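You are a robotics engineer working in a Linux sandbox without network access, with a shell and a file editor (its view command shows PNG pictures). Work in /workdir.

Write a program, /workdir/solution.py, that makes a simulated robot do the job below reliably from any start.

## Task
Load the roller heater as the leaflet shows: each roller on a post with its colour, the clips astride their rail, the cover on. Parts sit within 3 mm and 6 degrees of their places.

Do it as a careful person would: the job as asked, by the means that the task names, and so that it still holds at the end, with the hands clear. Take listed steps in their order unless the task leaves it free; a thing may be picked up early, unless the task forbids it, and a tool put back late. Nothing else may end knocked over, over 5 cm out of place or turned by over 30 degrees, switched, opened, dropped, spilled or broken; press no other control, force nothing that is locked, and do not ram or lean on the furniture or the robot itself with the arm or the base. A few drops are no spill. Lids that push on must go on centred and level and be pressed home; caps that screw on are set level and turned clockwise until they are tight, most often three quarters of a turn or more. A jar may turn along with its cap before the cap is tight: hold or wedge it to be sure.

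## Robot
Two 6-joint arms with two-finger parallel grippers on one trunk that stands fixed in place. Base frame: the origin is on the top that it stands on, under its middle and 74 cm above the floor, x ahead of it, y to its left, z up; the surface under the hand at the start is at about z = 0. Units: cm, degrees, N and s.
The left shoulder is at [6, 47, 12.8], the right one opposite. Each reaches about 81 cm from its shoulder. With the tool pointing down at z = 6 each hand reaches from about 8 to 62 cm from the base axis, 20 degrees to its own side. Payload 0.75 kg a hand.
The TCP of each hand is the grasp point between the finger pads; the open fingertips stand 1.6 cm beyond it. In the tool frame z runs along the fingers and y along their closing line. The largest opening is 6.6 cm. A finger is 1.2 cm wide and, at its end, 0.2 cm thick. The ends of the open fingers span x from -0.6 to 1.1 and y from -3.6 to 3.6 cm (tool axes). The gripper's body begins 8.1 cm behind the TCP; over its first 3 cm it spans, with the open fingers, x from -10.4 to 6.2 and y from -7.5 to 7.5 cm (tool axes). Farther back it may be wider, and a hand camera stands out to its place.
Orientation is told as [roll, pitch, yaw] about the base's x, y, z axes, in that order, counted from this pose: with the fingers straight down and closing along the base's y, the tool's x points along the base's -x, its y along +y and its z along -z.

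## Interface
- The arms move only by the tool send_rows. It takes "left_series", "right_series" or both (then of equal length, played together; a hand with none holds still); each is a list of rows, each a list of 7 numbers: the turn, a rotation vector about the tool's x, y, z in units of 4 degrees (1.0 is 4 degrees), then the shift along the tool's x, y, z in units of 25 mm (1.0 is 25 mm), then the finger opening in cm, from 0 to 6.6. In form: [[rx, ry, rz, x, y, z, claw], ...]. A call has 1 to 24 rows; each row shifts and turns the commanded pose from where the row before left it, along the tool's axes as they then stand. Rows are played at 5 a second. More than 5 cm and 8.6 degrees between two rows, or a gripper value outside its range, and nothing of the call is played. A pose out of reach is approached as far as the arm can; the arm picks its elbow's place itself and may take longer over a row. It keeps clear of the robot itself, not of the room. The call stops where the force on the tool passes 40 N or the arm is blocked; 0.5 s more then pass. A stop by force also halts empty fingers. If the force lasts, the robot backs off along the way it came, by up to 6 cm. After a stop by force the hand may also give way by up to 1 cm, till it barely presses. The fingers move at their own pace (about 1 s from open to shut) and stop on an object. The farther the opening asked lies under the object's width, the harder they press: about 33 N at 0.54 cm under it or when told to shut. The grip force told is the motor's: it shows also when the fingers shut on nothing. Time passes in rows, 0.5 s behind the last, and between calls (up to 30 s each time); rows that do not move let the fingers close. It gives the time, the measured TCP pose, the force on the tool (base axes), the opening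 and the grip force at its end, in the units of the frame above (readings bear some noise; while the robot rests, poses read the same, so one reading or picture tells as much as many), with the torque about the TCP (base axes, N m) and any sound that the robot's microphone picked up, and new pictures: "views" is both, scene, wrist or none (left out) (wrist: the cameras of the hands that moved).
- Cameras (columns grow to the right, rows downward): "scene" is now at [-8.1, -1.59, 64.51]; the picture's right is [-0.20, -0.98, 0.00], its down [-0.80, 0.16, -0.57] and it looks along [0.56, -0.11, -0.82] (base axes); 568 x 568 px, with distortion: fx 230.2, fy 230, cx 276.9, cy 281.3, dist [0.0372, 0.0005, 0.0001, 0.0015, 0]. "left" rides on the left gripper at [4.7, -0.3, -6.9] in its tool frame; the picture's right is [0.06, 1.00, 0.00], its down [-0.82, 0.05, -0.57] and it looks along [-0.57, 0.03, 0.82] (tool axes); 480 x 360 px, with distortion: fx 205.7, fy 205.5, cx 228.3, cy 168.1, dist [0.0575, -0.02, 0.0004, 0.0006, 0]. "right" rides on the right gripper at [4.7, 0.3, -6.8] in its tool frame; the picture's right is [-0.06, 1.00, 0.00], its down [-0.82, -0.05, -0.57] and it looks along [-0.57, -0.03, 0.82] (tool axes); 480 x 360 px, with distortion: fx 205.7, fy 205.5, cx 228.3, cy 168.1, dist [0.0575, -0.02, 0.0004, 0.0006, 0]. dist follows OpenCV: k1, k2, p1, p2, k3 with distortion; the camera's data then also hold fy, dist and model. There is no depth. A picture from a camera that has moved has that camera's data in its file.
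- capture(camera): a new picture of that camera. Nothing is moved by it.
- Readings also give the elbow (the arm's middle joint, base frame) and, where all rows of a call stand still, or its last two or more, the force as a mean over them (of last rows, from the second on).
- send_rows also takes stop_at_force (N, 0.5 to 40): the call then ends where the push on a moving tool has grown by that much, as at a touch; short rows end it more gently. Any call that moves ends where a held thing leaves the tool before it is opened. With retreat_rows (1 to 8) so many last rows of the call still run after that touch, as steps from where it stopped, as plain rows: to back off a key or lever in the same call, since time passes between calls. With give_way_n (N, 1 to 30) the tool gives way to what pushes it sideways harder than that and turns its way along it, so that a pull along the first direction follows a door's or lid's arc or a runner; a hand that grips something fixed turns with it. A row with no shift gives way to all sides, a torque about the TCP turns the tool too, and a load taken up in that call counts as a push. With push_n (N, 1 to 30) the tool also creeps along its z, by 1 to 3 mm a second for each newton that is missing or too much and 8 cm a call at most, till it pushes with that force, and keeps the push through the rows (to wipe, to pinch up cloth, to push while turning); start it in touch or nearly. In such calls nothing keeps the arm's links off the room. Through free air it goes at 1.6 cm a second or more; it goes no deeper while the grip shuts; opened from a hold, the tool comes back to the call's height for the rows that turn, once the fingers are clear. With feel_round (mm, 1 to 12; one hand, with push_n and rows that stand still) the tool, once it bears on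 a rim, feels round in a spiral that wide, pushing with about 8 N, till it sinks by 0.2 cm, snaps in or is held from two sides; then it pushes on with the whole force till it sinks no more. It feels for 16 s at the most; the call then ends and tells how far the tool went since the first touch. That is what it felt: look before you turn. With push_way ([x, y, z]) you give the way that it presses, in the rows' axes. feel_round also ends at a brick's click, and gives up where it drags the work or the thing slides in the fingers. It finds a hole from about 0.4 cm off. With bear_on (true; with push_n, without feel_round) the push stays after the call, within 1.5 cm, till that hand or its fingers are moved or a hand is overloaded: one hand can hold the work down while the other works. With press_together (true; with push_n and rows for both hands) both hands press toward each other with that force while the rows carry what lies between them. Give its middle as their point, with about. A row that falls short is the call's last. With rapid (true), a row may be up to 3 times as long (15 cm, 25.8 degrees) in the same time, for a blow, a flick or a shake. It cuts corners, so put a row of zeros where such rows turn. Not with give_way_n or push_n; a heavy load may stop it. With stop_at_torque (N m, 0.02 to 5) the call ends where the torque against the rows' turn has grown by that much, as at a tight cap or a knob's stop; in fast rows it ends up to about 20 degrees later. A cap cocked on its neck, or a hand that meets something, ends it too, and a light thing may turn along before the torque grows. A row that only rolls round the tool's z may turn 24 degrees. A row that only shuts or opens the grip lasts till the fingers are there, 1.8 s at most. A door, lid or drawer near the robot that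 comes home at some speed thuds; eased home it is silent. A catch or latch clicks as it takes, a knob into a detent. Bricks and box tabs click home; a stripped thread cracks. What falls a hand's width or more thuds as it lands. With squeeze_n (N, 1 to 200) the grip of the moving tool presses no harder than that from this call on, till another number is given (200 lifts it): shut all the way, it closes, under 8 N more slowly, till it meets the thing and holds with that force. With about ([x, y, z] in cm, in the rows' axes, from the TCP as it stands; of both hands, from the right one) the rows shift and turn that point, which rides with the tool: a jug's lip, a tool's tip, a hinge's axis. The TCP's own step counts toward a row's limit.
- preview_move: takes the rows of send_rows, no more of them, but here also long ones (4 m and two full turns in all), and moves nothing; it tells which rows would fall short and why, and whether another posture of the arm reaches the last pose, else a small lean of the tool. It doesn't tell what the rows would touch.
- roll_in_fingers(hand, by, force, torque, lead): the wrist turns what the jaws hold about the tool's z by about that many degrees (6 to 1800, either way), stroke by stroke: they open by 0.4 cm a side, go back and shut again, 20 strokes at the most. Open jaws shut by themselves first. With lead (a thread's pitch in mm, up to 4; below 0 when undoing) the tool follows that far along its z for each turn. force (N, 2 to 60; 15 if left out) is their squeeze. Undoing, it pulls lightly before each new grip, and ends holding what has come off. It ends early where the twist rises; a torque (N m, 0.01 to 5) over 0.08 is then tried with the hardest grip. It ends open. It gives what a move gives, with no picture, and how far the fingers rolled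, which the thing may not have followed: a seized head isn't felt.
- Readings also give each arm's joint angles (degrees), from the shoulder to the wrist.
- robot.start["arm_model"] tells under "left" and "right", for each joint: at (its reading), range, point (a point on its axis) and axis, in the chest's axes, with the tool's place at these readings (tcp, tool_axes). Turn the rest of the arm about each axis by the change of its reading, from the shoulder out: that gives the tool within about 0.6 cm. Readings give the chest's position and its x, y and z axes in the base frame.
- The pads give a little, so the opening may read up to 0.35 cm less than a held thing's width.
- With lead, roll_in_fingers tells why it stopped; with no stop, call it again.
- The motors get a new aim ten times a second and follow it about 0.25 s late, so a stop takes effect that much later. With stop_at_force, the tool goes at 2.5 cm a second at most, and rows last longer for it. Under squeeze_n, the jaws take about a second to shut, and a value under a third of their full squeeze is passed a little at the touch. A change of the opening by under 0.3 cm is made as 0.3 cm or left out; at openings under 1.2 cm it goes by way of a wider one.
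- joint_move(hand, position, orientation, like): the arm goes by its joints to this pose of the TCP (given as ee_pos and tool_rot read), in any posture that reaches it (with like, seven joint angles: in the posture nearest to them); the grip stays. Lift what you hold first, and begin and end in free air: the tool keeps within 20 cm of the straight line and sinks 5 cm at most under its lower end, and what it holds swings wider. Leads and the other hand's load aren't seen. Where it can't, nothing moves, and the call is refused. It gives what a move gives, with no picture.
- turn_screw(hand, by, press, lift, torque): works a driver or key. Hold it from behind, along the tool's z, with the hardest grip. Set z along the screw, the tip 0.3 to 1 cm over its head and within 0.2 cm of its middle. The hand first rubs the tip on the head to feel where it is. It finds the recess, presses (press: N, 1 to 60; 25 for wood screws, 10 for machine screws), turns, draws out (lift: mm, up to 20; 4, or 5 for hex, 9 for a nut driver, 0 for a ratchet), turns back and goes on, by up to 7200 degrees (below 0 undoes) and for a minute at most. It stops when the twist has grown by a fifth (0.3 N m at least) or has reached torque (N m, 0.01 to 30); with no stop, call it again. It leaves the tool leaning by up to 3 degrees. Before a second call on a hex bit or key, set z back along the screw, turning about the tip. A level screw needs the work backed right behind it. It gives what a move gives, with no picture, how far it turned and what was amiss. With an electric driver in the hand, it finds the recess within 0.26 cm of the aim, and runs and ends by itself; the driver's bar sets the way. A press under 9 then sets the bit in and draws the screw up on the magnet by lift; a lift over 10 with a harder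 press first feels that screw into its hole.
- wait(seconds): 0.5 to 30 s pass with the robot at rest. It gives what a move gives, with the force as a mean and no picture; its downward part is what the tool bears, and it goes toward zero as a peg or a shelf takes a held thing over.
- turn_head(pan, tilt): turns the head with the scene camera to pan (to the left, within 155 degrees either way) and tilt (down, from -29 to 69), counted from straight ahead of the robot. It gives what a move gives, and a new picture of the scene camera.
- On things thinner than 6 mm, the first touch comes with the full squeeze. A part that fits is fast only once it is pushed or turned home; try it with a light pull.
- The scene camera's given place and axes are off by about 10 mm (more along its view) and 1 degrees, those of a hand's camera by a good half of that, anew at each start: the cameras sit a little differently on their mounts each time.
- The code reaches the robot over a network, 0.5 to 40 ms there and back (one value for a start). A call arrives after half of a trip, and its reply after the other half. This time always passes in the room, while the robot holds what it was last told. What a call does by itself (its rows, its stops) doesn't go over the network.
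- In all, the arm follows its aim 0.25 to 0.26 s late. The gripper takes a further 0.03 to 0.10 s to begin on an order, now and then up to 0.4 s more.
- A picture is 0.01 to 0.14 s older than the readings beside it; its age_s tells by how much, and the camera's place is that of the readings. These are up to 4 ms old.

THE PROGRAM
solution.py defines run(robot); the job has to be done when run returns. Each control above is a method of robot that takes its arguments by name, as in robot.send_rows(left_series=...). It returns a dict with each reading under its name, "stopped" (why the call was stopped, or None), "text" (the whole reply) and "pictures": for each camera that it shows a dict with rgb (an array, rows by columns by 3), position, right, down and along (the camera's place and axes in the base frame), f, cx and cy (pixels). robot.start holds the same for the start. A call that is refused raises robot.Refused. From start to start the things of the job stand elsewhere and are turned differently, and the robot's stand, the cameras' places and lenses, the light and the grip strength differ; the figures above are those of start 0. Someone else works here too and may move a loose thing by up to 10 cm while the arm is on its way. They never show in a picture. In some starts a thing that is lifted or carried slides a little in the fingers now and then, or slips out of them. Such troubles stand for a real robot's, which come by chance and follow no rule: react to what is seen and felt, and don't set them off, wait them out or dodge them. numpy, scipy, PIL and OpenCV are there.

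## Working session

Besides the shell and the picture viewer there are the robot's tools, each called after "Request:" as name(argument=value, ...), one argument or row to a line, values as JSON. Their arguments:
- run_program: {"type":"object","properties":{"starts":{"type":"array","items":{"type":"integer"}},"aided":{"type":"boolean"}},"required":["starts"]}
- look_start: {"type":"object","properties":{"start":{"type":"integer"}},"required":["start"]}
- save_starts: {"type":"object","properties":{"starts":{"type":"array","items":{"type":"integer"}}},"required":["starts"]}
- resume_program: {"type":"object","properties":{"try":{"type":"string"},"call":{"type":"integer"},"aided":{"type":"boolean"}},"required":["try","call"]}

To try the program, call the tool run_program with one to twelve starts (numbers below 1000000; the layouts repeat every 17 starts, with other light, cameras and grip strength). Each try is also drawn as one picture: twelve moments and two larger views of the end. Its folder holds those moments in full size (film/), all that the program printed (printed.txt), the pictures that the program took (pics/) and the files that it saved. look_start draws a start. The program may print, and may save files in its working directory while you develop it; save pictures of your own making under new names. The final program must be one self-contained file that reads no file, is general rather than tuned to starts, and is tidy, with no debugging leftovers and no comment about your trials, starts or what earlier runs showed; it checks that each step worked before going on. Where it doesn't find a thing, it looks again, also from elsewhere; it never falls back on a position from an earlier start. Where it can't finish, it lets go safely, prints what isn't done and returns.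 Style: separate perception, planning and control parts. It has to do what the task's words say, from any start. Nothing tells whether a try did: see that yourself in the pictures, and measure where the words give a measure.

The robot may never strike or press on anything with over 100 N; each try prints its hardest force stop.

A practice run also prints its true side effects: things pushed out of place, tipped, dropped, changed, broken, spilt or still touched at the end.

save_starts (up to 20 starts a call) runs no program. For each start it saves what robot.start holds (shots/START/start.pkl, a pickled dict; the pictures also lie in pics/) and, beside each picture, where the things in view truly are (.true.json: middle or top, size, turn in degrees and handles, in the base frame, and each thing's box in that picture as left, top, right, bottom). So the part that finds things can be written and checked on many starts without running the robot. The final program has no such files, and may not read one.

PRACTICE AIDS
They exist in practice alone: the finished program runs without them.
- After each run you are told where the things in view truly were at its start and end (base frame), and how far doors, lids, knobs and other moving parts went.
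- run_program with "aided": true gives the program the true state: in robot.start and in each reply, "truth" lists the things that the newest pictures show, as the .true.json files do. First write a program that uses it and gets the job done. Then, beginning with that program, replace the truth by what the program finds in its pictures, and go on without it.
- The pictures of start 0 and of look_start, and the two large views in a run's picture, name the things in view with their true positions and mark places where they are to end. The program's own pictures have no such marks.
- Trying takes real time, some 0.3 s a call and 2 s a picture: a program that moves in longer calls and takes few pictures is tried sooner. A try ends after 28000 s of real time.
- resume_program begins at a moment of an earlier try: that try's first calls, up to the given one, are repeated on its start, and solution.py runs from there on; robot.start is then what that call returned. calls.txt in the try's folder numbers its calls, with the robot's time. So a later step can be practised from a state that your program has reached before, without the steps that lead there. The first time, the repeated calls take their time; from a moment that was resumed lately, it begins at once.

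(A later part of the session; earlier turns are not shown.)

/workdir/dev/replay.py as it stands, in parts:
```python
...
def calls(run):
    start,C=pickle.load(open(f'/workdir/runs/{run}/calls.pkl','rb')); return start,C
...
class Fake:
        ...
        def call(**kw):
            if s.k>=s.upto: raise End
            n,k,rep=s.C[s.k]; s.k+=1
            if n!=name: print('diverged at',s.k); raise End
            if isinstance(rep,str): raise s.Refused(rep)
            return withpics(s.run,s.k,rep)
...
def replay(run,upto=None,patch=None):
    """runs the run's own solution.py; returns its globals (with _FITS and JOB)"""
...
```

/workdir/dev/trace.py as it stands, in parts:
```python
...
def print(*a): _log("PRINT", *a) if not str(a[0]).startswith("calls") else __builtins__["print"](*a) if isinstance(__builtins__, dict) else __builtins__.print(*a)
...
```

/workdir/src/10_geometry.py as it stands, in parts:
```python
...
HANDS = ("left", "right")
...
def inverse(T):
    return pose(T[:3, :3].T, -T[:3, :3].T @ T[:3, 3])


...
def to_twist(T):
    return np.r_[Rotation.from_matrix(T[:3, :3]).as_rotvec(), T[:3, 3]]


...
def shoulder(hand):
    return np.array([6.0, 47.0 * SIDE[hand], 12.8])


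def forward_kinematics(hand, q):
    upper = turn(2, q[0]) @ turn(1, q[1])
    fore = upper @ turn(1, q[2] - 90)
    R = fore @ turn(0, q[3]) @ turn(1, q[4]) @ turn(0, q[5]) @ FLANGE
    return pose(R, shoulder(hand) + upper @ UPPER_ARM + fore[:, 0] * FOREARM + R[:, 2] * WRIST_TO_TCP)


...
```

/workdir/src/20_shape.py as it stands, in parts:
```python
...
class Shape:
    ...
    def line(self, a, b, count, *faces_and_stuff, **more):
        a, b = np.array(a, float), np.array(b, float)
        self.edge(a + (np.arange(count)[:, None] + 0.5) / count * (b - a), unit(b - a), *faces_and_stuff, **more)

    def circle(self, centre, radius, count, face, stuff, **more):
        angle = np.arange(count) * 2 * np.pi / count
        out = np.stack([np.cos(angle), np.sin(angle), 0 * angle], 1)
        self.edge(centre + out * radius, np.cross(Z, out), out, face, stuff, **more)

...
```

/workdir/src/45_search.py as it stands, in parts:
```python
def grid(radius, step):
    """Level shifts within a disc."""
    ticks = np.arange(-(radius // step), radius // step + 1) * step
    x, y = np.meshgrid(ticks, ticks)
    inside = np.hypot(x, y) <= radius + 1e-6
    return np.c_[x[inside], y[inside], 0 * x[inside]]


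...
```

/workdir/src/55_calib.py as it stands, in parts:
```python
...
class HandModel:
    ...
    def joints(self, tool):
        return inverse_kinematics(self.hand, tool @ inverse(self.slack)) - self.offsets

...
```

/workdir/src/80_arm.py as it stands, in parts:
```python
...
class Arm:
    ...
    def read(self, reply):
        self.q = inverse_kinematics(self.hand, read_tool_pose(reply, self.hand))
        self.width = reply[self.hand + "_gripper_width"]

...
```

View /workdir/tmp/a.png

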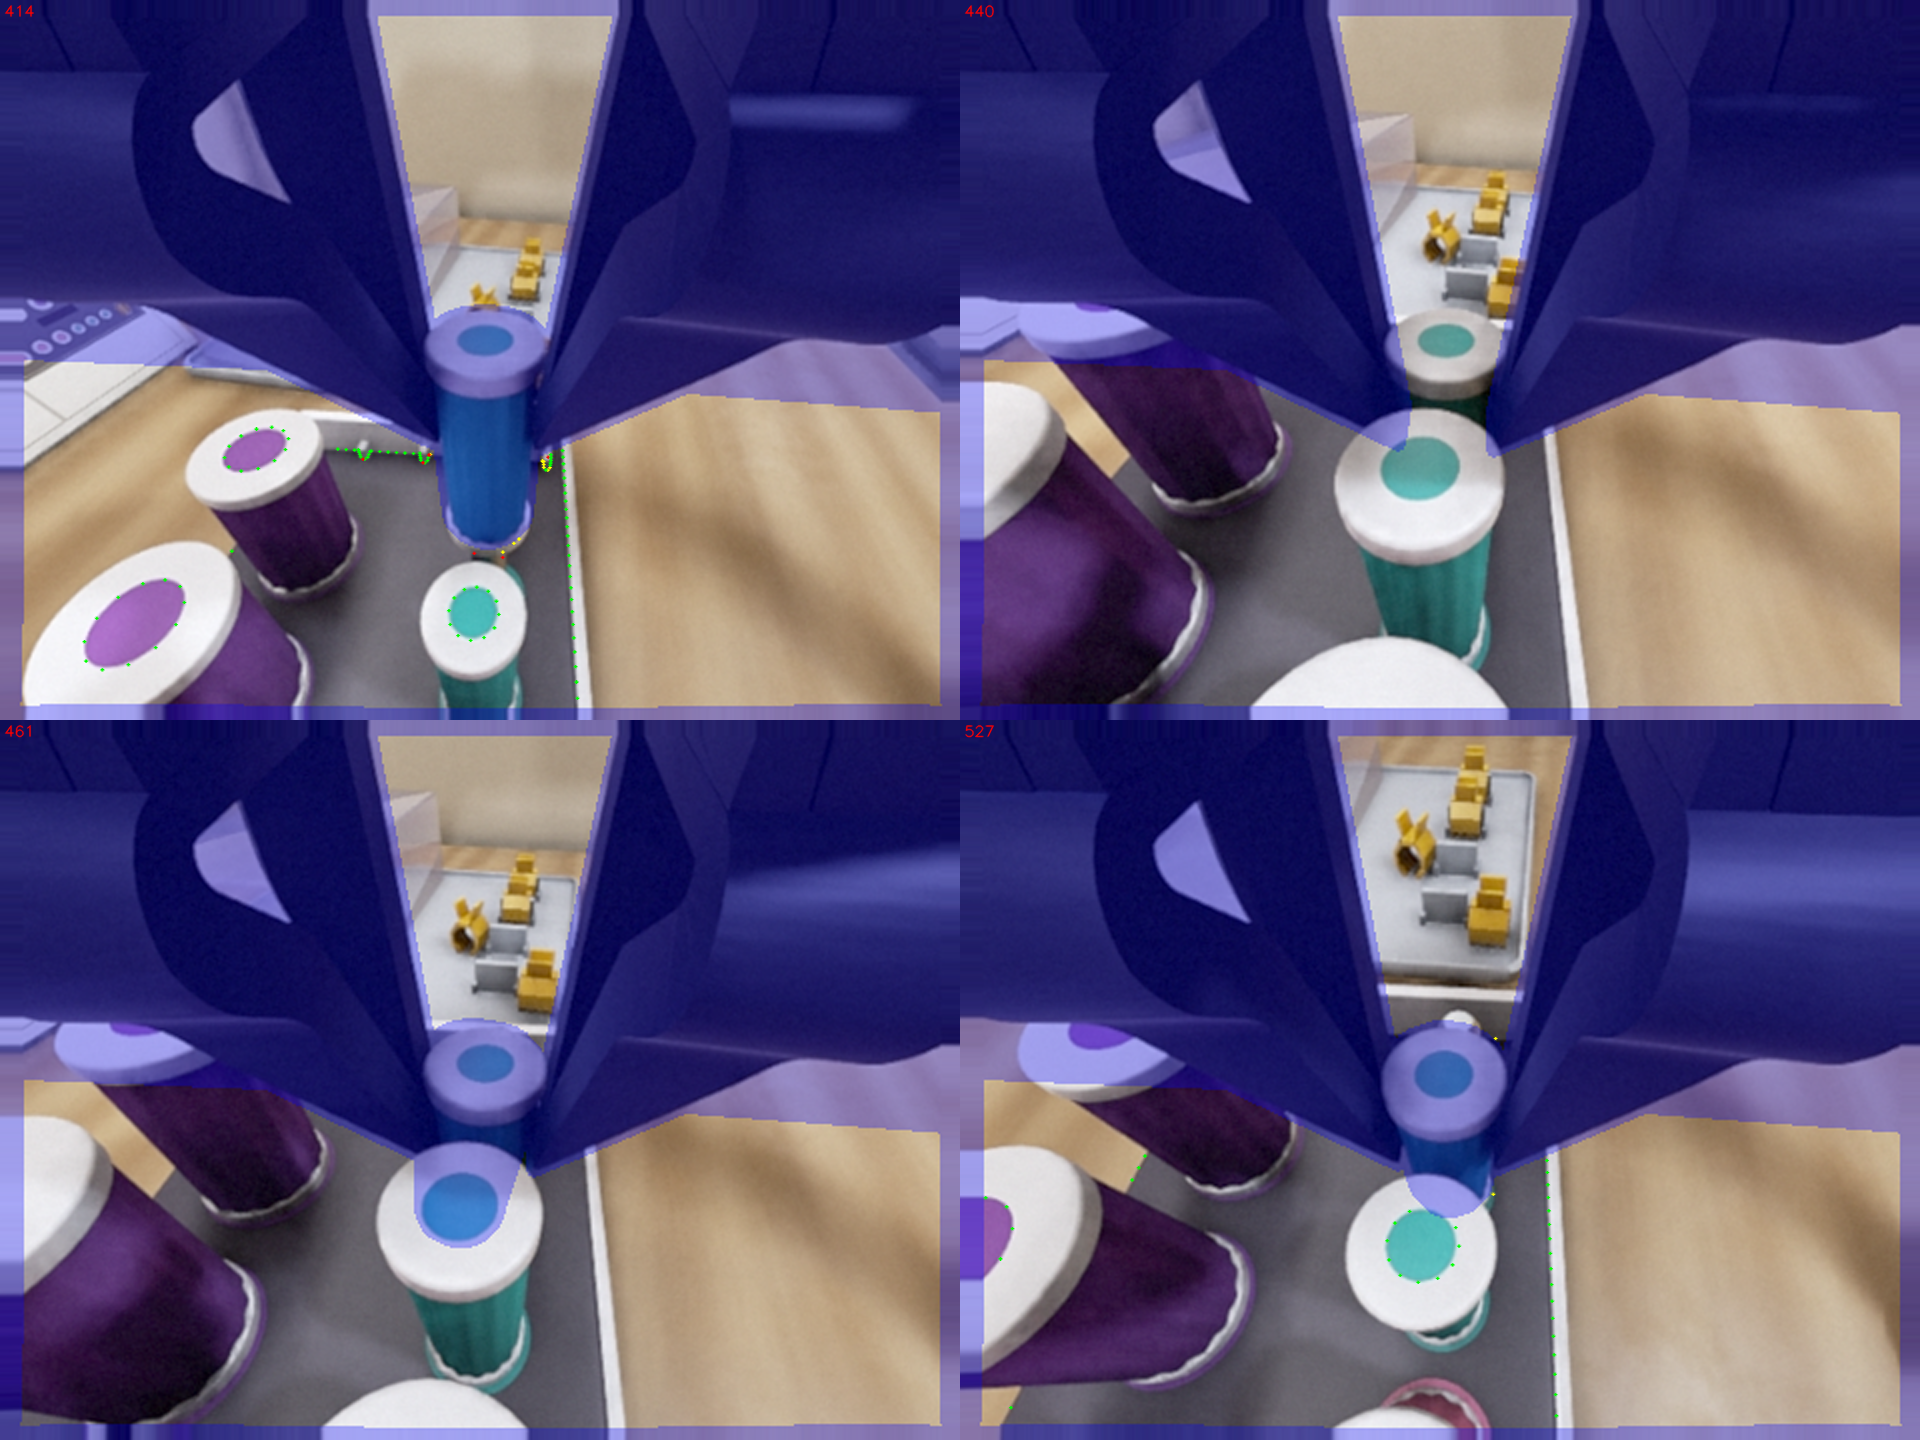

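```bash
cd /workdir && cat > dev/joints.py <<'EOF'
import sys; sys.path.insert(0,'/workdir/dev')
import replay, numpy as np, pickle
def collect(run):
    R=[]
    def patch(G):
        def after(o,s,commands,**k):
            ik=G['inverse_kinematics']
            R.append(dict(k=len(G['_CALLS']),hand=s.hand,cmd=ik(s.hand,s.command),q=s.q.copy(),want=s.model.joints(s.goal),F=o[s.hand+'_wrist_force'],T=o[s.hand+'_ft_torque'],w=s.width,head=getattr(s,'heading',np.zeros(6)).copy(),n=len(commands),qr=o[s.hand+'_joint angles'] if s.hand+'_joint angles' in o else None,t=o['time_s']))
        G['_wrap'](G['Arm'],'play',after)
    replay.replay(run,patch=patch); return R
if __name__=='__main__':
    for run in sys.argv[1:]: pickle.dump(collect(run),open(f'/workdir/tmp/j_{run}.pkl','wb'))
EOF
time python3 dev/joints.py 012_start7 011_start7 && python3 - <<'EOF'
import pickle,numpy as np
np.set_printoptions(precision=2,suppress=True,linewidth=200,floatmode='fixed',sign=' ')
R=pickle.load(open('/workdir/tmp/j_012_start7.pkl','rb'))
p=None
for r in R:
    if 405<=r['k']<=442:
        print(r['k'],'dq',r['q']-p['q'],'cmd-q',r['cmd']-r['q'],'want-q',r['want']-r['q'],np.array(r['F']).round(0).astype(int))
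    p=r
print(R[400]['q'],R[400]['qr'])
EOF
```

```text
405 dq [-0.15  0.15 -0.01  0.34  0.07 -0.32] cmd-q [ 0.01  0.60  0.06  0.75 -0.31 -0.34] want-q [ 0.11 -0.14 -0.19 -0.32  0.29  0.12] [ 1  1  7]
406 dq [  0.01  -8.12 -15.39  -0.62  23.90   0.64] cmd-q [-0.11 -1.39 -0.75  0.47  0.25  0.20] want-q [ 0.10 -0.56 -0.44 -0.02  0.56  0.00] [ 1 -2 -8]
407 dq [ 0.07 -0.18 -1.00 -0.03  1.18  0.09] cmd-q [-0.18 -1.37 -0.76  0.49  0.24  0.14] want-q [ 0.03 -0.38  0.55  0.01 -0.61 -0.08] [ 0 -1 -8]
408 dq [-55.85  24.16 -33.79  -4.99  10.70  18.33] cmd-q [-0.11  0.37 -0.17 -0.33 -0.42  0.35] want-q [ 0.04 -0.48  0.23 -0.13 -0.72  0.11] [-6 17 -7]
409 dq [-0.05  0.08 -0.15 -0.01  0.07  0.04] cmd-q [-0.06  0.29 -0.02 -0.32 -0.49  0.31] want-q [ 0.09 -0.56  0.38 -0.12 -0.79  0.07] [-6 16 -7]
410 dq [-0.28 -0.29  3.44  0.51 -4.15  0.24] cmd-q [ 0.00 -2.12  0.79 -0.20 -0.83  0.33] want-q [ 0.12 -0.81  0.17 -0.26  0.20 -0.02] [  7 -18   5]
411 dq [ 0.03 -0.10  1.89 -0.05 -1.78  0.15] cmd-q [ 0.00 -1.85  0.61 -0.31 -0.56  0.24] want-q [ 0.09 -0.60  0.49 -0.26 -0.33 -0.01] [  7 -16   4]
412 dq [ 0.00 -0.03  1.36 -0.04 -1.42 -0.00] cmd-q [ 0.02 -1.27  0.69 -0.42 -0.54  0.28] want-q [ 0.09 -0.43  0.63 -0.26 -0.54  0.11] [ 4 -9  1]
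413 dq [ 0.01  0.00  0.35 -0.05 -0.24 -0.04] cmd-q [ 0.02 -1.24  0.83 -0.46 -0.75  0.35] want-q [ 0.08 -0.40  0.59 -0.22 -0.65  0.18] [  5 -12   4]
414 dq [-0.01 -0.03  0.06  0.00 -0.04 -0.01] cmd-q [ 0.03 -1.21  0.77 -0.46 -0.71  0.36] want-q [ 0.08 -0.37  0.53 -0.22 -0.62  0.18] [  4 -12   3]
415 dq [-0.01  0.04  1.03  0.01 -1.29  0.05] cmd-q [ 0.05 -0.77  0.61 -0.44 -0.47  0.31] want-q [ 0.09 -0.08  0.25 -0.19 -0.26  0.11] [  4 -10   4]
416 dq [ 0.01 -0.06  0.69 -0.06 -0.73  0.07] cmd-q [ 0.07 -0.62  0.94 -0.51 -0.87  0.39] want-q [ 0.08  0.11  0.40 -0.16 -0.51  0.11] [ 3 -8  5]
417 dq [-0.06  0.06  1.12  0.12 -1.22 -0.13] cmd-q [ 0.16 -0.52  0.64 -0.73 -0.64  0.62] want-q [ 0.14  0.13 -0.34 -0.30  0.25  0.28] [ 4 -9  5]
418 dq [ 0.01 -0.00  1.18 -0.03 -1.71  0.17] cmd-q [ 0.20 -0.09  1.02 -0.96 -0.90  0.76] want-q [ 0.13  0.53  0.22 -0.33 -0.18  0.27] [ 2 -3  6]
419 dq [ 0.04  0.03  1.38 -0.24 -1.66  0.13] cmd-q [ 0.21  0.22  0.79 -0.90 -0.54  0.86] want-q [ 0.10  0.61 -0.79 -0.11  1.01  0.18] [ 1 -4  6]
420 dq [ 0.01  0.07  0.68 -0.11 -0.95  0.11] cmd-q [ 0.24  0.47  0.69 -0.91 -0.25  0.96] want-q [ 0.08  0.69 -0.92 -0.02  1.25  0.13] [ 2 -3  6]
421 dq [ 0.19  0.25  0.23 -0.54 -0.35  0.77] cmd-q [ 0.11  0.56  1.02 -0.47 -0.49  0.39] want-q [-0.11  0.60 -0.65  0.49  0.94 -0.59] [ 2 -4  8]
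422 dq [-0.05 -0.28 -9.08  0.45 11.21 -1.43] cmd-q [ 0.15 -2.31  0.09 -0.09 -0.20  0.15] want-q [-0.06 -0.56 -1.06  0.35  0.64  0.02] [ 0  0 -7]
423 dq [-0.01 -0.25 -1.71  0.02  1.97 -0.06] cmd-q [ 0.16 -2.07 -0.31 -0.07 -0.06  0.05] want-q [-0.04 -0.31  0.65  0.33 -1.33  0.09] [-1  0 -7]
424 dq [ 0.01  0.03 -0.10 -0.00  0.07  0.00] cmd-q [ 0.15 -2.10 -0.20 -0.07 -0.14  0.04] want-q [-0.05 -0.34  0.75  0.33 -1.40  0.08] [ 0 -2 -7]
425 dq [ 0.04  1.48 -2.83  0.52  3.60 -0.16] cmd-q [-0.16  0.46 -0.61  0.07  0.26 -0.10] want-q [-0.36  0.53  0.33  0.45 -1.00 -0.06] [-6 16 -8]
426 dq [-0.18  0.64 -0.10  0.36 -0.23 -0.23] cmd-q [-0.14  0.22 -0.02 -0.17 -0.45  0.16] want-q [-0.18 -0.11  0.39  0.09 -0.73  0.17] [-3  9 -2]
427 dq [-0.33  0.05  1.01  0.37 -1.69 -0.17] cmd-q [ 0.08  0.28  0.76 -0.55 -0.59  0.58] want-q [ 0.15 -0.15  0.37 -0.29 -0.05  0.40] [ 2 -1  5]
428 dq [ 0.00  0.06  1.18 -0.17 -1.00  0.51] cmd-q [ 0.15  0.07  0.96 -0.52 -0.77  0.44] want-q [ 0.15 -0.19  0.16 -0.13 -0.04 -0.05] [ 1 -4  5]
429 dq [ 0.07  0.05  1.13 -0.14 -1.04  0.27] cmd-q [ 0.15 -0.02  1.05 -0.47 -0.93  0.31] want-q [ 0.07 -0.17  0.23 -0.02 -0.27 -0.25] [ 2 -5  6]
430 dq [ 0.00 -0.02  0.09 -0.00 -0.07  0.01] cmd-q [ 0.14 -0.00  0.97 -0.46 -0.86  0.30] want-q [ 0.07 -0.15  0.15 -0.01 -0.20 -0.26] [ 1 -4  5]
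431 dq [ 0.11  0.10  0.60 -0.01 -0.92  0.14] cmd-q [ 0.15 -0.00  1.42 -0.62 -1.10  0.19] want-q [ 0.00 -0.10  0.58 -0.09 -0.40 -0.33] [ 0 -3  5]
432 dq [-0.00 -0.11  2.34 -0.09 -2.21 -0.04] cmd-q [ 0.13  0.08  0.26 -0.56 -0.03  0.13] want-q [ 0.01  0.07 -1.15 -0.01  1.12 -0.24] [ 3 -7  4]
433 dq [ 0.05  0.12  1.66 -0.10 -1.98  0.08] cmd-q [ 0.07  0.34  0.22 -0.58 -0.04  0.11] want-q [-0.04  0.37 -0.24  0.03  0.11 -0.14] [ 2 -7  4]
434 dq [-0.05 -0.03  0.73  0.03 -1.03 -0.12] cmd-q [ 0.09  0.69  0.27 -0.64 -0.05  0.23] want-q [ 0.00  0.55 -0.30 -0.02  0.32  0.03] [ 1 -4  6]
435 dq [ 0.12  0.14  0.02 -0.33 -0.07  0.17] cmd-q [-0.04  0.85  0.90 -0.36 -0.75  0.15] want-q [-0.12  0.50  0.00  0.30 -0.02 -0.11] [ 0 -2  7]
436 dq [ 0.02  0.44  0.68 -0.15 -1.09  0.15] cmd-q [-0.09  0.68  0.89 -0.16 -0.47  0.05] want-q [-0.14  0.10 -0.50  0.44  0.85 -0.24] [ 1 -4  8]
437 dq [-0.01  0.31  0.46  0.01 -0.67  0.04] cmd-q [-0.10  0.55  1.28 -0.12 -0.68  0.05] want-q [-0.13  0.06  0.00  0.39  0.29 -0.20] [ 2 -6  8]
438 dq [-0.03  0.17  0.84  0.05 -1.14  0.01] cmd-q [-0.09  0.52  1.34 -0.11 -0.48  0.08] want-q [-0.10  0.10 -0.19  0.32  0.58 -0.15] [ 2 -8  8]
439 dq [-0.04  0.16  1.06  0.04 -1.45 -0.09] cmd-q [-0.06  0.53  1.15 -0.12  0.08  0.24] want-q [-0.06  0.18 -0.55  0.26  1.08  0.00] [ 4 -9  8]
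440 dq [ 0.00  0.01  0.04 -0.00 -0.05  0.00] cmd-q [-0.06  0.52  1.11 -0.12  0.13  0.23] want-q [-0.06  0.17 -0.59  0.26  1.13 -0.00] [ 3 -9  8]
441 dq [ -0.00  -0.81 -13.45   0.62  16.78  -1.00] cmd-q [-0.05 -1.77 -0.12 -0.03 -0.05 -0.17] want-q [-0.05 -0.61 -1.04 -0.07 -0.18  0.05] [-2  3 -7]
442 dq [-0.05 -0.06 -3.13  0.13  2.94 -0.44] cmd-q [-0.00 -1.51  0.38 -0.13 -0.58  0.13] want-q [-0.00 -0.55  2.08 -0.20 -3.12  0.49] [ 0  2 -5]
[-13.27   8.63 113.02   1.01  39.76  -1.51] [13.3, 8.7, 0.0, 112.9, -1.0, 39.8, 1.5]
real	0m34.164s
user	0m35.555s
sys	0m1.430s
```

```bash
cd /workdir && cat > dev/tr.py <<'EOF'
"""tr.py run call...: truth relative to the heater"""
import sys; sys.path.insert(0,'/workdir/dev')
import replay, numpy as np
run=sys.argv[1]; st,C=replay.calls(run)
for k in map(int,sys.argv[2:]):
    while isinstance(C[k-1][2],str) or not C[k-1][2].get('pictures'): k-=1
    T=C[k-1][2]['truth']; T=T['things'] if isinstance(T,dict) else T
    print('call',k)
    for t in T: print('  ',{a:b for a,b in t.items() if a not in('box','boxes')})
EOF
python3 dev/tr.py 012_start7 414 440 630 | cut -c1-250
```

```text
call 414
   {'name': 'roller heater', 'centre': [27.6, 0.4, 4.8], 'size': [27.0, 15.0, 9.6], 'yaw': -84.0, 'tilt': 0, 'foot_top_z': [0.0, 9.6]}
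   {'name': 'large roller', 'centre': [31.6, -4.0, 8.1], 'size': [3.7, 3.7, 6.2], 'yaw': 145.0, 'tilt': 0, 'foot_top_z': [5.0, 11.2]}
   {'name': 'large roller', 'centre': [31.1, 0.9, 8.1], 'size': [3.7, 3.7, 6.2], 'yaw': 171.0, 'tilt': 0, 'foot_top_z': [5.0, 11.2]}
   {'name': 'large roller', 'centre': [30.6, 5.9, 8.1], 'size': [3.7, 3.7, 6.2], 'yaw': -142.0, 'tilt': 0, 'foot_top_z': [5.0, 11.2]}
   {'name': 'large roller', 'centre': [30.1, 10.8, 8.1], 'size': [3.7, 3.7, 6.2], 'yaw': -114.0, 'tilt': 0, 'foot_top_z': [5.0, 11.2]}
   {'name': 'medium roller', 'centre': [22.8, 10.5, 8.1], 'size': [2.9, 2.9, 6.2], 'yaw': 130.0, 'tilt': 0, 'foot_top_z': [5.0, 11.2]}
   {'name': 'medium roller', 'centre': [23.5, 3.0, 8.1], 'size': [2.9, 2.9, 6.2], 'yaw': 154.0, 'tilt': 0, 'foot_top_z': [5.0, 11.2]}
   {'name': 'medium roller', 'centre': [23.1, 6.7, 8.1], 'size': [2.9, 2.9, 6.2], 'yaw': -116.0, 'tilt': 0, 'foot_top_z': [5.0, 11.2]}
   {'name': 'small roller', 'centre': [23.9, -0.6, 8.1], 'size': [2.3, 2.3, 6.2], 'yaw': 172.0, 'tilt': 0, 'foot_top_z': [5.0, 11.2]}
   {'name': 'small roller', 'centre': [24.1, -3.4, 13.5], 'size': [2.3, 2.3, 6.2], 'yaw': -123.0, 'tilt': 0, 'foot_top_z': [10.4, 16.6]}
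   {'name': 'small roller', 'centre': [35.1, 20.5, 3.7], 'size': [2.3, 2.3, 6.2], 'yaw': 86.0, 'tilt': 0, 'foot_top_z': [0.6, 6.8]}
   {'name': 'roller clip', 'centre': [23.7, -21.7, 2.5], 'size': [2.5, 2.4, 3.8], 'yaw': 87.0, 'tilt': 0, 'foot_top_z': [0.6, 4.4]}
   {'name': 'roller clip', 'centre': [29.9, -29.6, 2.5], 'size': [2.5, 2.4, 3.8], 'yaw': 167.0, 'tilt': 0, 'foot_top_z': [0.6, 4.4]}
   {'name': 'roller clip', 'centre': [26.8, -35.5, 2.5], 'size': [2.5, 2.4, 3.8], 'yaw': -90.0, 'tilt': 0, 'foot_top_z': [0.6, 4.4]}
   {'name': 'roller clip', 'centre': [26.8, -41.5, 2.5], 'size': [2.5, 2.4, 3.8], 'yaw': -90.0, 'tilt': 0, 'foot_top_z': [0.6, 4.4]}
   {'name': 'clear roller cover', 'centre': [43.4, -32.5, 5.7], 'size': [26.6, 14.6, 10.2], 'yaw': -90.0, 'tilt': 0, 'foot_top_z': [0.6, 10.8]}
call 440
   {'name': 'roller heater', 'centre': [27.6, 0.4, 4.8], 'size': [27.0, 15.0, 9.6], 'yaw': -84.0, 'tilt': 0, 'foot_top_z': [0.0, 9.6]}
   {'name': 'large roller', 'centre': [31.6, -4.0, 8.1], 'size': [3.7, 3.7, 6.2], 'yaw': 144.0, 'tilt': 0, 'foot_top_z': [5.0, 11.2]}
   {'name': 'large roller', 'centre': [31.1, 0.9, 8.1], 'size': [3.7, 3.7, 6.2], 'yaw': 170.0, 'tilt': 0, 'foot_top_z': [5.0, 11.2]}
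   {'name': 'large roller', 'centre': [30.6, 5.9, 8.1], 'size': [3.7, 3.7, 6.2], 'yaw': -143.0, 'tilt': 0, 'foot_top_z': [5.0, 11.2]}
   {'name': 'large roller', 'centre': [30.1, 10.8, 8.1], 'size': [3.7, 3.7, 6.2], 'yaw': -114.0, 'tilt': 0, 'foot_top_z': [5.0, 11.2]}
   {'name': 'medium roller', 'centre': [22.8, 10.5, 8.1], 'size': [2.9, 2.9, 6.2], 'yaw': 130.0, 'tilt': 0, 'foot_top_z': [5.0, 11.2]}
   {'name': 'medium roller', 'centre': [23.5, 3.0, 8.1], 'size': [2.9, 2.9, 6.2], 'yaw': 154.0, 'tilt': 0, 'foot_top_z': [5.0, 11.2]}
   {'name': 'medium roller', 'centre': [23.1, 6.8, 8.1], 'size': [2.9, 2.9, 6.2], 'yaw': -116.0, 'tilt': 0, 'foot_top_z': [5.0, 11.2]}
   {'name': 'small roller', 'centre': [23.9, -0.5, 8.1], 'size': [2.3, 2.3, 6.2], 'yaw': 172.0, 'tilt': 0, 'foot_top_z': [5.0, 11.2]}
   {'name': 'small roller', 'centre': [24.1, -3.6, 8.1], 'size': [2.3, 2.3, 6.2], 'yaw': -129.0, 'tilt': 1, 'foot_top_z': [5.0, 11.3]}
   {'name': 'small roller', 'centre': [35.1, 20.5, 3.7], 'size': [2.3, 2.3, 6.2], 'yaw': 86.0, 'tilt': 0, 'foot_top_z': [0.6, 6.8]}
   {'name': 'roller clip', 'centre': [23.7, -21.7, 2.5], 'size': [2.5, 2.4, 3.8], 'yaw': 87.0, 'tilt': 0, 'foot_top_z': [0.6, 4.4]}
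   {'name': 'roller clip', 'centre': [29.9, -29.6, 2.5], 'size': [2.5, 2.4, 3.8], 'yaw': 167.0, 'tilt': 0, 'foot_top_z': [0.6, 4.4]}
   {'name': 'roller clip', 'centre': [26.8, -35.5, 2.5], 'size': [2.5, 2.4, 3.8], 'yaw': -90.0, 'tilt': 0, 'foot_top_z': [0.6, 4.4]}
   {'name': 'roller clip', 'centre': [26.8, -41.5, 2.5], 'size': [2.5, 2.4, 3.8], 'yaw': -90.0, 'tilt': 0, 'foot_top_z': [0.6, 4.4]}
   {'name': 'clear roller cover', 'centre': [43.4, -32.5, 5.7], 'size': [26.6, 14.6, 10.2], 'yaw': -90.0, 'tilt': 0, 'foot_top_z': [0.6, 10.8]}
call 629
   {'name': 'roller heater', 'centre': [26.7, 1.4, 4.8], 'size': [27.0, 15.0, 9.6], 'yaw': -89.0, 'tilt': 0, 'foot_top_z': [0.0, 9.6]}
   {'name': 'large roller', 'centre': [30.3, -3.3, 8.1], 'size': [3.7, 3.7, 6.2], 'yaw': 140.0, 'tilt': 0, 'foot_top_z': [5.0, 11.2]}
   {'name': 'large roller', 'centre': [30.3, 1.6, 8.1], 'size': [3.7, 3.7, 6.2], 'yaw': 165.0, 'tilt': 0, 'foot_top_z': [5.0, 11.2]}
   {'name': 'large roller', 'centre': [30.2, 6.6, 8.1], 'size': [3.7, 3.7, 6.2], 'yaw': -148.0, 'tilt': 0, 'foot_top_z': [5.0, 11.2]}
   {'name': 'large roller', 'centre': [30.2, 11.6, 8.1], 'size': [3.7, 3.7, 6.2], 'yaw': -119.0, 'tilt': 0, 'foot_top_z': [5.0, 11.2]}
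   {'name': 'medium roller', 'centre': [22.9, 11.9, 8.1], 'size': [2.9, 2.9, 6.2], 'yaw': 124.0, 'tilt': 0, 'foot_top_z': [5.0, 11.2]}
   {'name': 'medium roller', 'centre': [23.0, 4.4, 8.1], 'size': [2.9, 2.9, 6.2], 'yaw': 149.0, 'tilt': 0, 'foot_top_z': [5.0, 11.2]}
   {'name': 'medium roller', 'centre': [22.9, 8.2, 8.1], 'size': [2.9, 2.9, 6.2], 'yaw': -121.0, 'tilt': 0, 'foot_top_z': [5.0, 11.2]}
   {'name': 'small roller', 'centre': [23.0, 0.9, 8.1], 'size': [2.3, 2.3, 6.2], 'yaw': 167.0, 'tilt': 0, 'foot_top_z': [5.0, 11.2]}
   {'name': 'small roller', 'centre': [23.0, -2.3, 8.1], 'size': [2.3, 2.3, 6.2], 'yaw': -133.0, 'tilt': 0, 'foot_top_z': [5.0, 11.2]}
   {'name': 'small roller', 'centre': [23.0, -5.3, 8.1], 'size': [2.3, 2.3, 6.2], 'yaw': 46.0, 'tilt': 1, 'foot_top_z': [5.0, 11.3]}
   {'name': 'roller clip', 'centre': [23.7, -21.7, 2.5], 'size': [2.5, 2.4, 3.8], 'yaw': 87.0, 'tilt': 0, 'foot_top_z': [0.6, 4.4]}
   {'name': 'roller clip', 'centre': [29.9, -29.6, 2.5], 'size': [2.5, 2.4, 3.8], 'yaw': 167.0, 'tilt': 0, 'foot_top_z': [0.6, 4.4]}
   {'name': 'roller clip', 'centre': [26.8, -35.5, 2.5], 'size': [2.5, 2.4, 3.8], 'yaw': -90.0, 'tilt': 0, 'foot_top_z': [0.6, 4.4]}
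   {'name': 'roller clip', 'centre': [26.8, -41.5, 2.5], 'size': [2.5, 2.4, 3.8], 'yaw': -90.0, 'tilt': 0, 'foot_top_z': [0.6, 4.4]}
   {'name': 'clear roller cover', 'centre': [43.4, -32.5, 5.7], 'size': [26.6, 14.6, 10.2], 'yaw': -90.0, 'tilt': 0, 'foot_top_z': [0.6, 10.8]}
```

```bash
cd /workdir && cat > tmp/j1.py <<'EOF'
import pickle,numpy as np,sys
sys.path.insert(0,'dev')
exec(open('src/10_geometry.py').read())
import matplotlib; matplotlib.use('Agg'); import matplotlib.pyplot as plt
R=pickle.load(open('/workdir/tmp/j_012_start7.pkl','rb'))
rows=[];last={}
for r in R:
    p=last.get(r['hand'])
    if p is not None and r['k']>41: rows.append((r,r['q']-p['q'],r['cmd']-p['cmd']))
    last[r['hand']]=r
fig,ax=plt.subplots(2,6,figsize=(22,10))
for i,h in enumerate(HANDS):
  for j in range(6):
    d=np.array([(dq[j],(r['cmd']-r['q'])[j],forward_kinematics(h,r['q'])[:3,3]-shoulder(h))[:2]+(np.hypot(*(forward_kinematics(h,r['q'])[:2,3]-shoulder(h)[:2])),) for r,dq,dc in rows if r['hand']==h])
    s=ax[i,j].scatter(np.arcsinh(d[:,0]*5),d[:,1],c=d[:,2],s=8,cmap='jet'); ax[i,j].grid(); ax[i,j].set_title(f'{h} {j+1}')
plt.colorbar(s); plt.tight_layout(); plt.savefig('tmp/a.png',dpi=80)
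EOF
python3 tmp/j1.py
```

```text
Traceback (most recent call last):
  File "/workdir/tmp/j1.py", line 4, in <module>
    import matplotlib; matplotlib.use('Agg'); import matplotlib.pyplot as plt
    ^^^^^^^^^^^^^^^^^
ModuleNotFoundError: No module named 'matplotlib'
```

```bash
cd /workdir && cat > dev/plot.py <<'EOF'
import numpy as np, cv2
def scatter(x,y,c=None,title='',size=(330,400),xl=None,yl=None,lines=False):
    x,y=np.asarray(x,float),np.asarray(y,float); W,H=size; im=np.full((H,W,3),255,np.uint8)
    xl=xl or (x.min(),x.max()+1e-9); yl=yl or (y.min(),y.max()+1e-9)
    px=lambda v:(35+(v-xl[0])/(xl[1]-xl[0])*(W-45)); py=lambda v:(H-20-(v-yl[0])/(yl[1]-yl[0])*(H-40))
    def ticks(a,b):
        s=10**np.floor(np.log10((b-a)/4)); s*=min([1,2,5,10],key=lambda m:abs((b-a)/(s*m)-6)); return np.arange(np.ceil(a/s),np.floor(b/s)+1)*s
    for t in ticks(*xl): cv2.line(im,(int(px(t)),20),(int(px(t)),H-20),(150,)*3 if abs(t)<1e-9 else (225,)*3); cv2.putText(im,'%g'%round(t,4),(int(px(t))-8,H-5),0,.35,(0,0,0),1,16)
    for t in ticks(*yl): cv2.line(im,(35,int(py(t))),(W-10,int(py(t))),(150,)*3 if abs(t)<1e-9 else (225,)*3); cv2.putText(im,'%g'%round(t,4),(0,int(py(t))+3),0,.35,(0,0,0),1,16)
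    c=np.zeros(len(x)) if c is None else np.asarray(c,float); cc=cv2.applyColorMap((255*(c-c.min())/(np.ptp(c)+1e-9)).astype(np.uint8)[:,None],cv2.COLORMAP_JET)[:,0,::-1]
    for a,b,k in zip(x,y,cc): cv2.circle(im,(int(px(a)),int(py(b))),2,tuple(int(v*.85) for v in k),-1)
    cv2.putText(im,title+(' c %.3g..%.3g'%(c.min(),c.max()) if np.ptp(c) else ''),(35,13),0,.45,(0,0,0),1,16); return im
def save(ims,n,f='/workdir/tmp/a.png'):
    ims=ims+[np.full_like(ims[0],255)]*(-len(ims)%n); cv2.imwrite(f,np.vstack([np.hstack(ims[i:i+n]) for i in range(0,len(ims),n)])[...,::-1])
EOF
cat > tmp/j1.py <<'EOF'
import pickle,numpy as np,sys
sys.path.insert(0,'dev')
exec(open('src/10_geometry.py').read())
from plot import *
R=pickle.load(open('/workdir/tmp/j_012_start7.pkl','rb'))
rows=[];last={}
for r in R:
    p=last.get(r['hand'])
    if p is not None and 41<r['k']<735: rows.append((r,r['q']-p['q'],r['cmd']-p['cmd']))
    last[r['hand']]=r
ims=[]
for i,h in enumerate(HANDS):
  for j in range(6):
    d=np.array([(dq[j],(r['cmd']-r['q'])[j],np.hypot(*(forward_kinematics(h,r['q'])[:2,3]-shoulder(h)[:2]))) for r,dq,dc in rows if r['hand']==h])
    ims.append(scatter(np.arcsinh(d[:,0]*5),d[:,1],d[:,2],f'{h} {j+1}',xl=(-6,6),yl=(-2.5,2)))
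save(ims,6)
EOF
python3 tmp/j1.py
```

```text
(no output)
```

View /workdir/tmp/a.png

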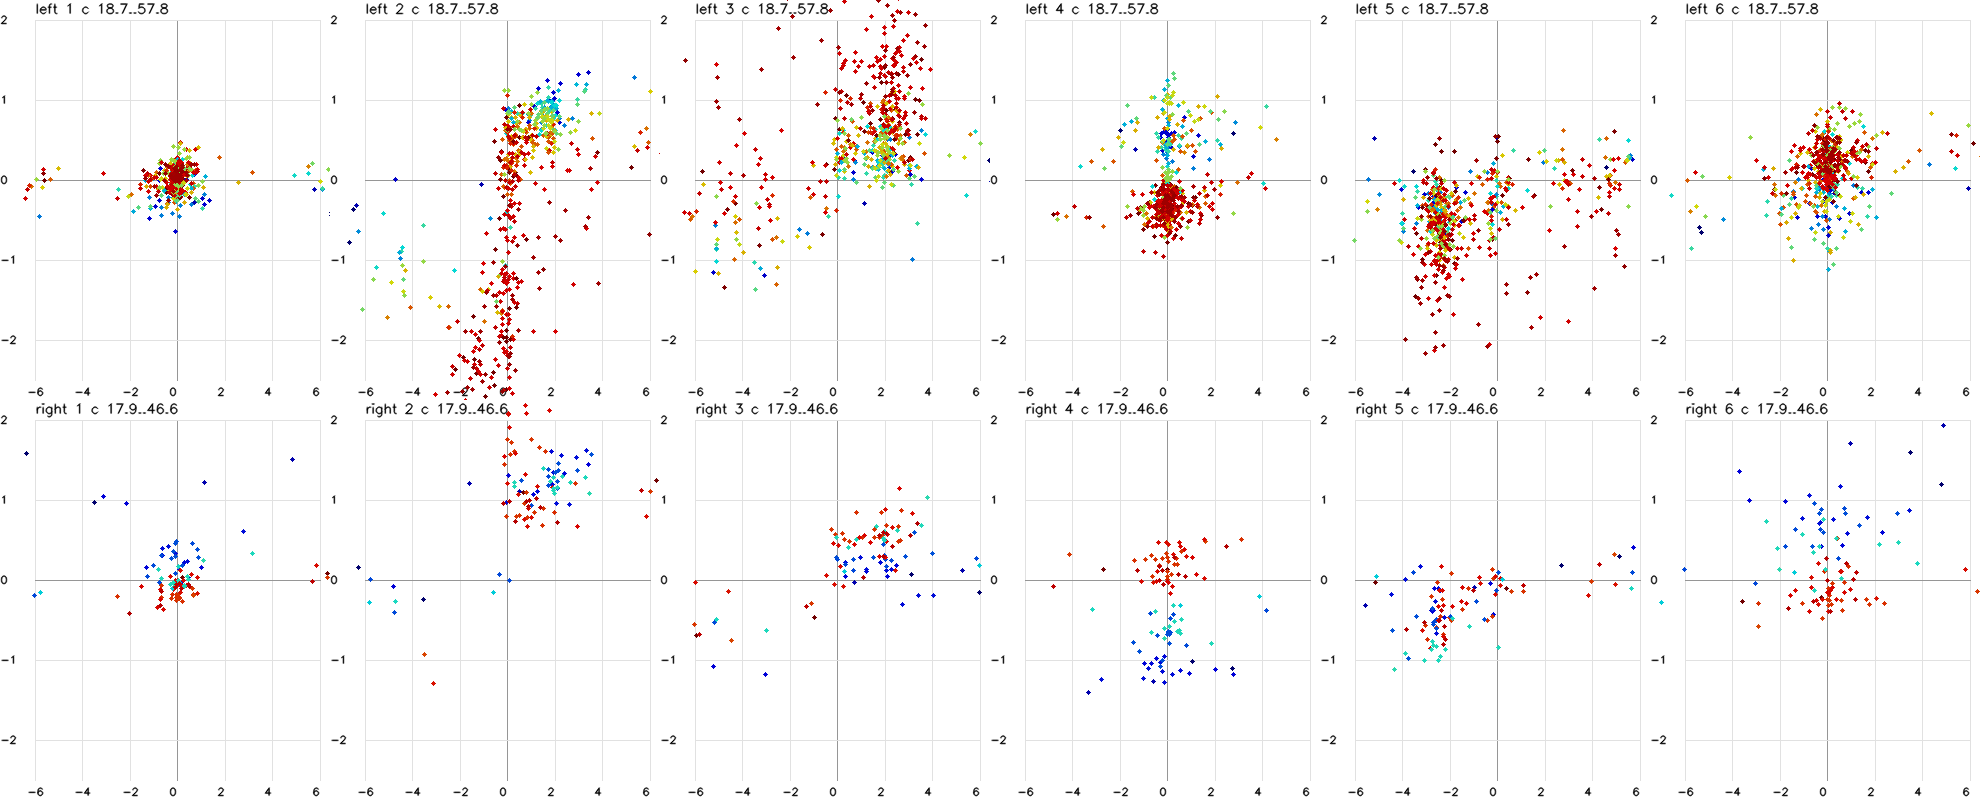

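```bash
cd /workdir && cat > tmp/j2.py <<'EOF'
import pickle,numpy as np,sys
sys.path.insert(0,'dev')
exec(open('src/10_geometry.py').read())
from plot import *
R=pickle.load(open('/workdir/tmp/j_012_start7.pkl','rb'))
def jac(h,q):
    T=forward_kinematics(h,q); J=[]
    for j in range(6):
        d=np.zeros(6); d[j]=1e-3; U=forward_kinematics(h,q+d)
        J.append(np.r_[to_twist(U@inverse(T))[:3],(U[:3,3]-T[:3,3])/100]/np.radians(1e-3))
    return np.array(J)
rows=[];last={}
for r in R:
    p=last.get(r['hand']); r['tau']=jac(r['hand'],r['q'])@np.r_[r['T'],r['F']]
    if p is not None and 41<r['k']<735: rows.append((r,r['q']-p['q'],r['cmd']-p['cmd']))
    last[r['hand']]=r
ims=[]
h='left'
for mode in range(3):
  for j in range(6):
    d=np.array([(dq[j],(r['cmd']-r['q'])[j],r['tau'][j],r['k'],np.hypot(*(forward_kinematics(h,r['q'])[:2,3]-shoulder(h)[:2]))) for r,dq,dc in rows if r['hand']==h])
    if mode==0: ims.append(scatter(d[:,2],d[:,1],d[:,4],f'cmd-q vs tau {j+1}',size=(330,330)))
    if mode==1: ims.append(scatter(np.arcsinh(d[:,0]*5),d[:,2],d[:,4],f'tau vs dq {j+1}',xl=(-6,6),size=(330,330)))
    if mode==2: 
        s=np.polyfit(d[:,2],d[:,1],1); ims.append(scatter(d[:,3],d[:,1]-s[0]*d[:,2],d[:,4],f'resid vs call {j+1} %.2f'%s[0],size=(330,330)))
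save(ims,6)
EOF
python3 tmp/j2.py
```

```text
(no output)
```

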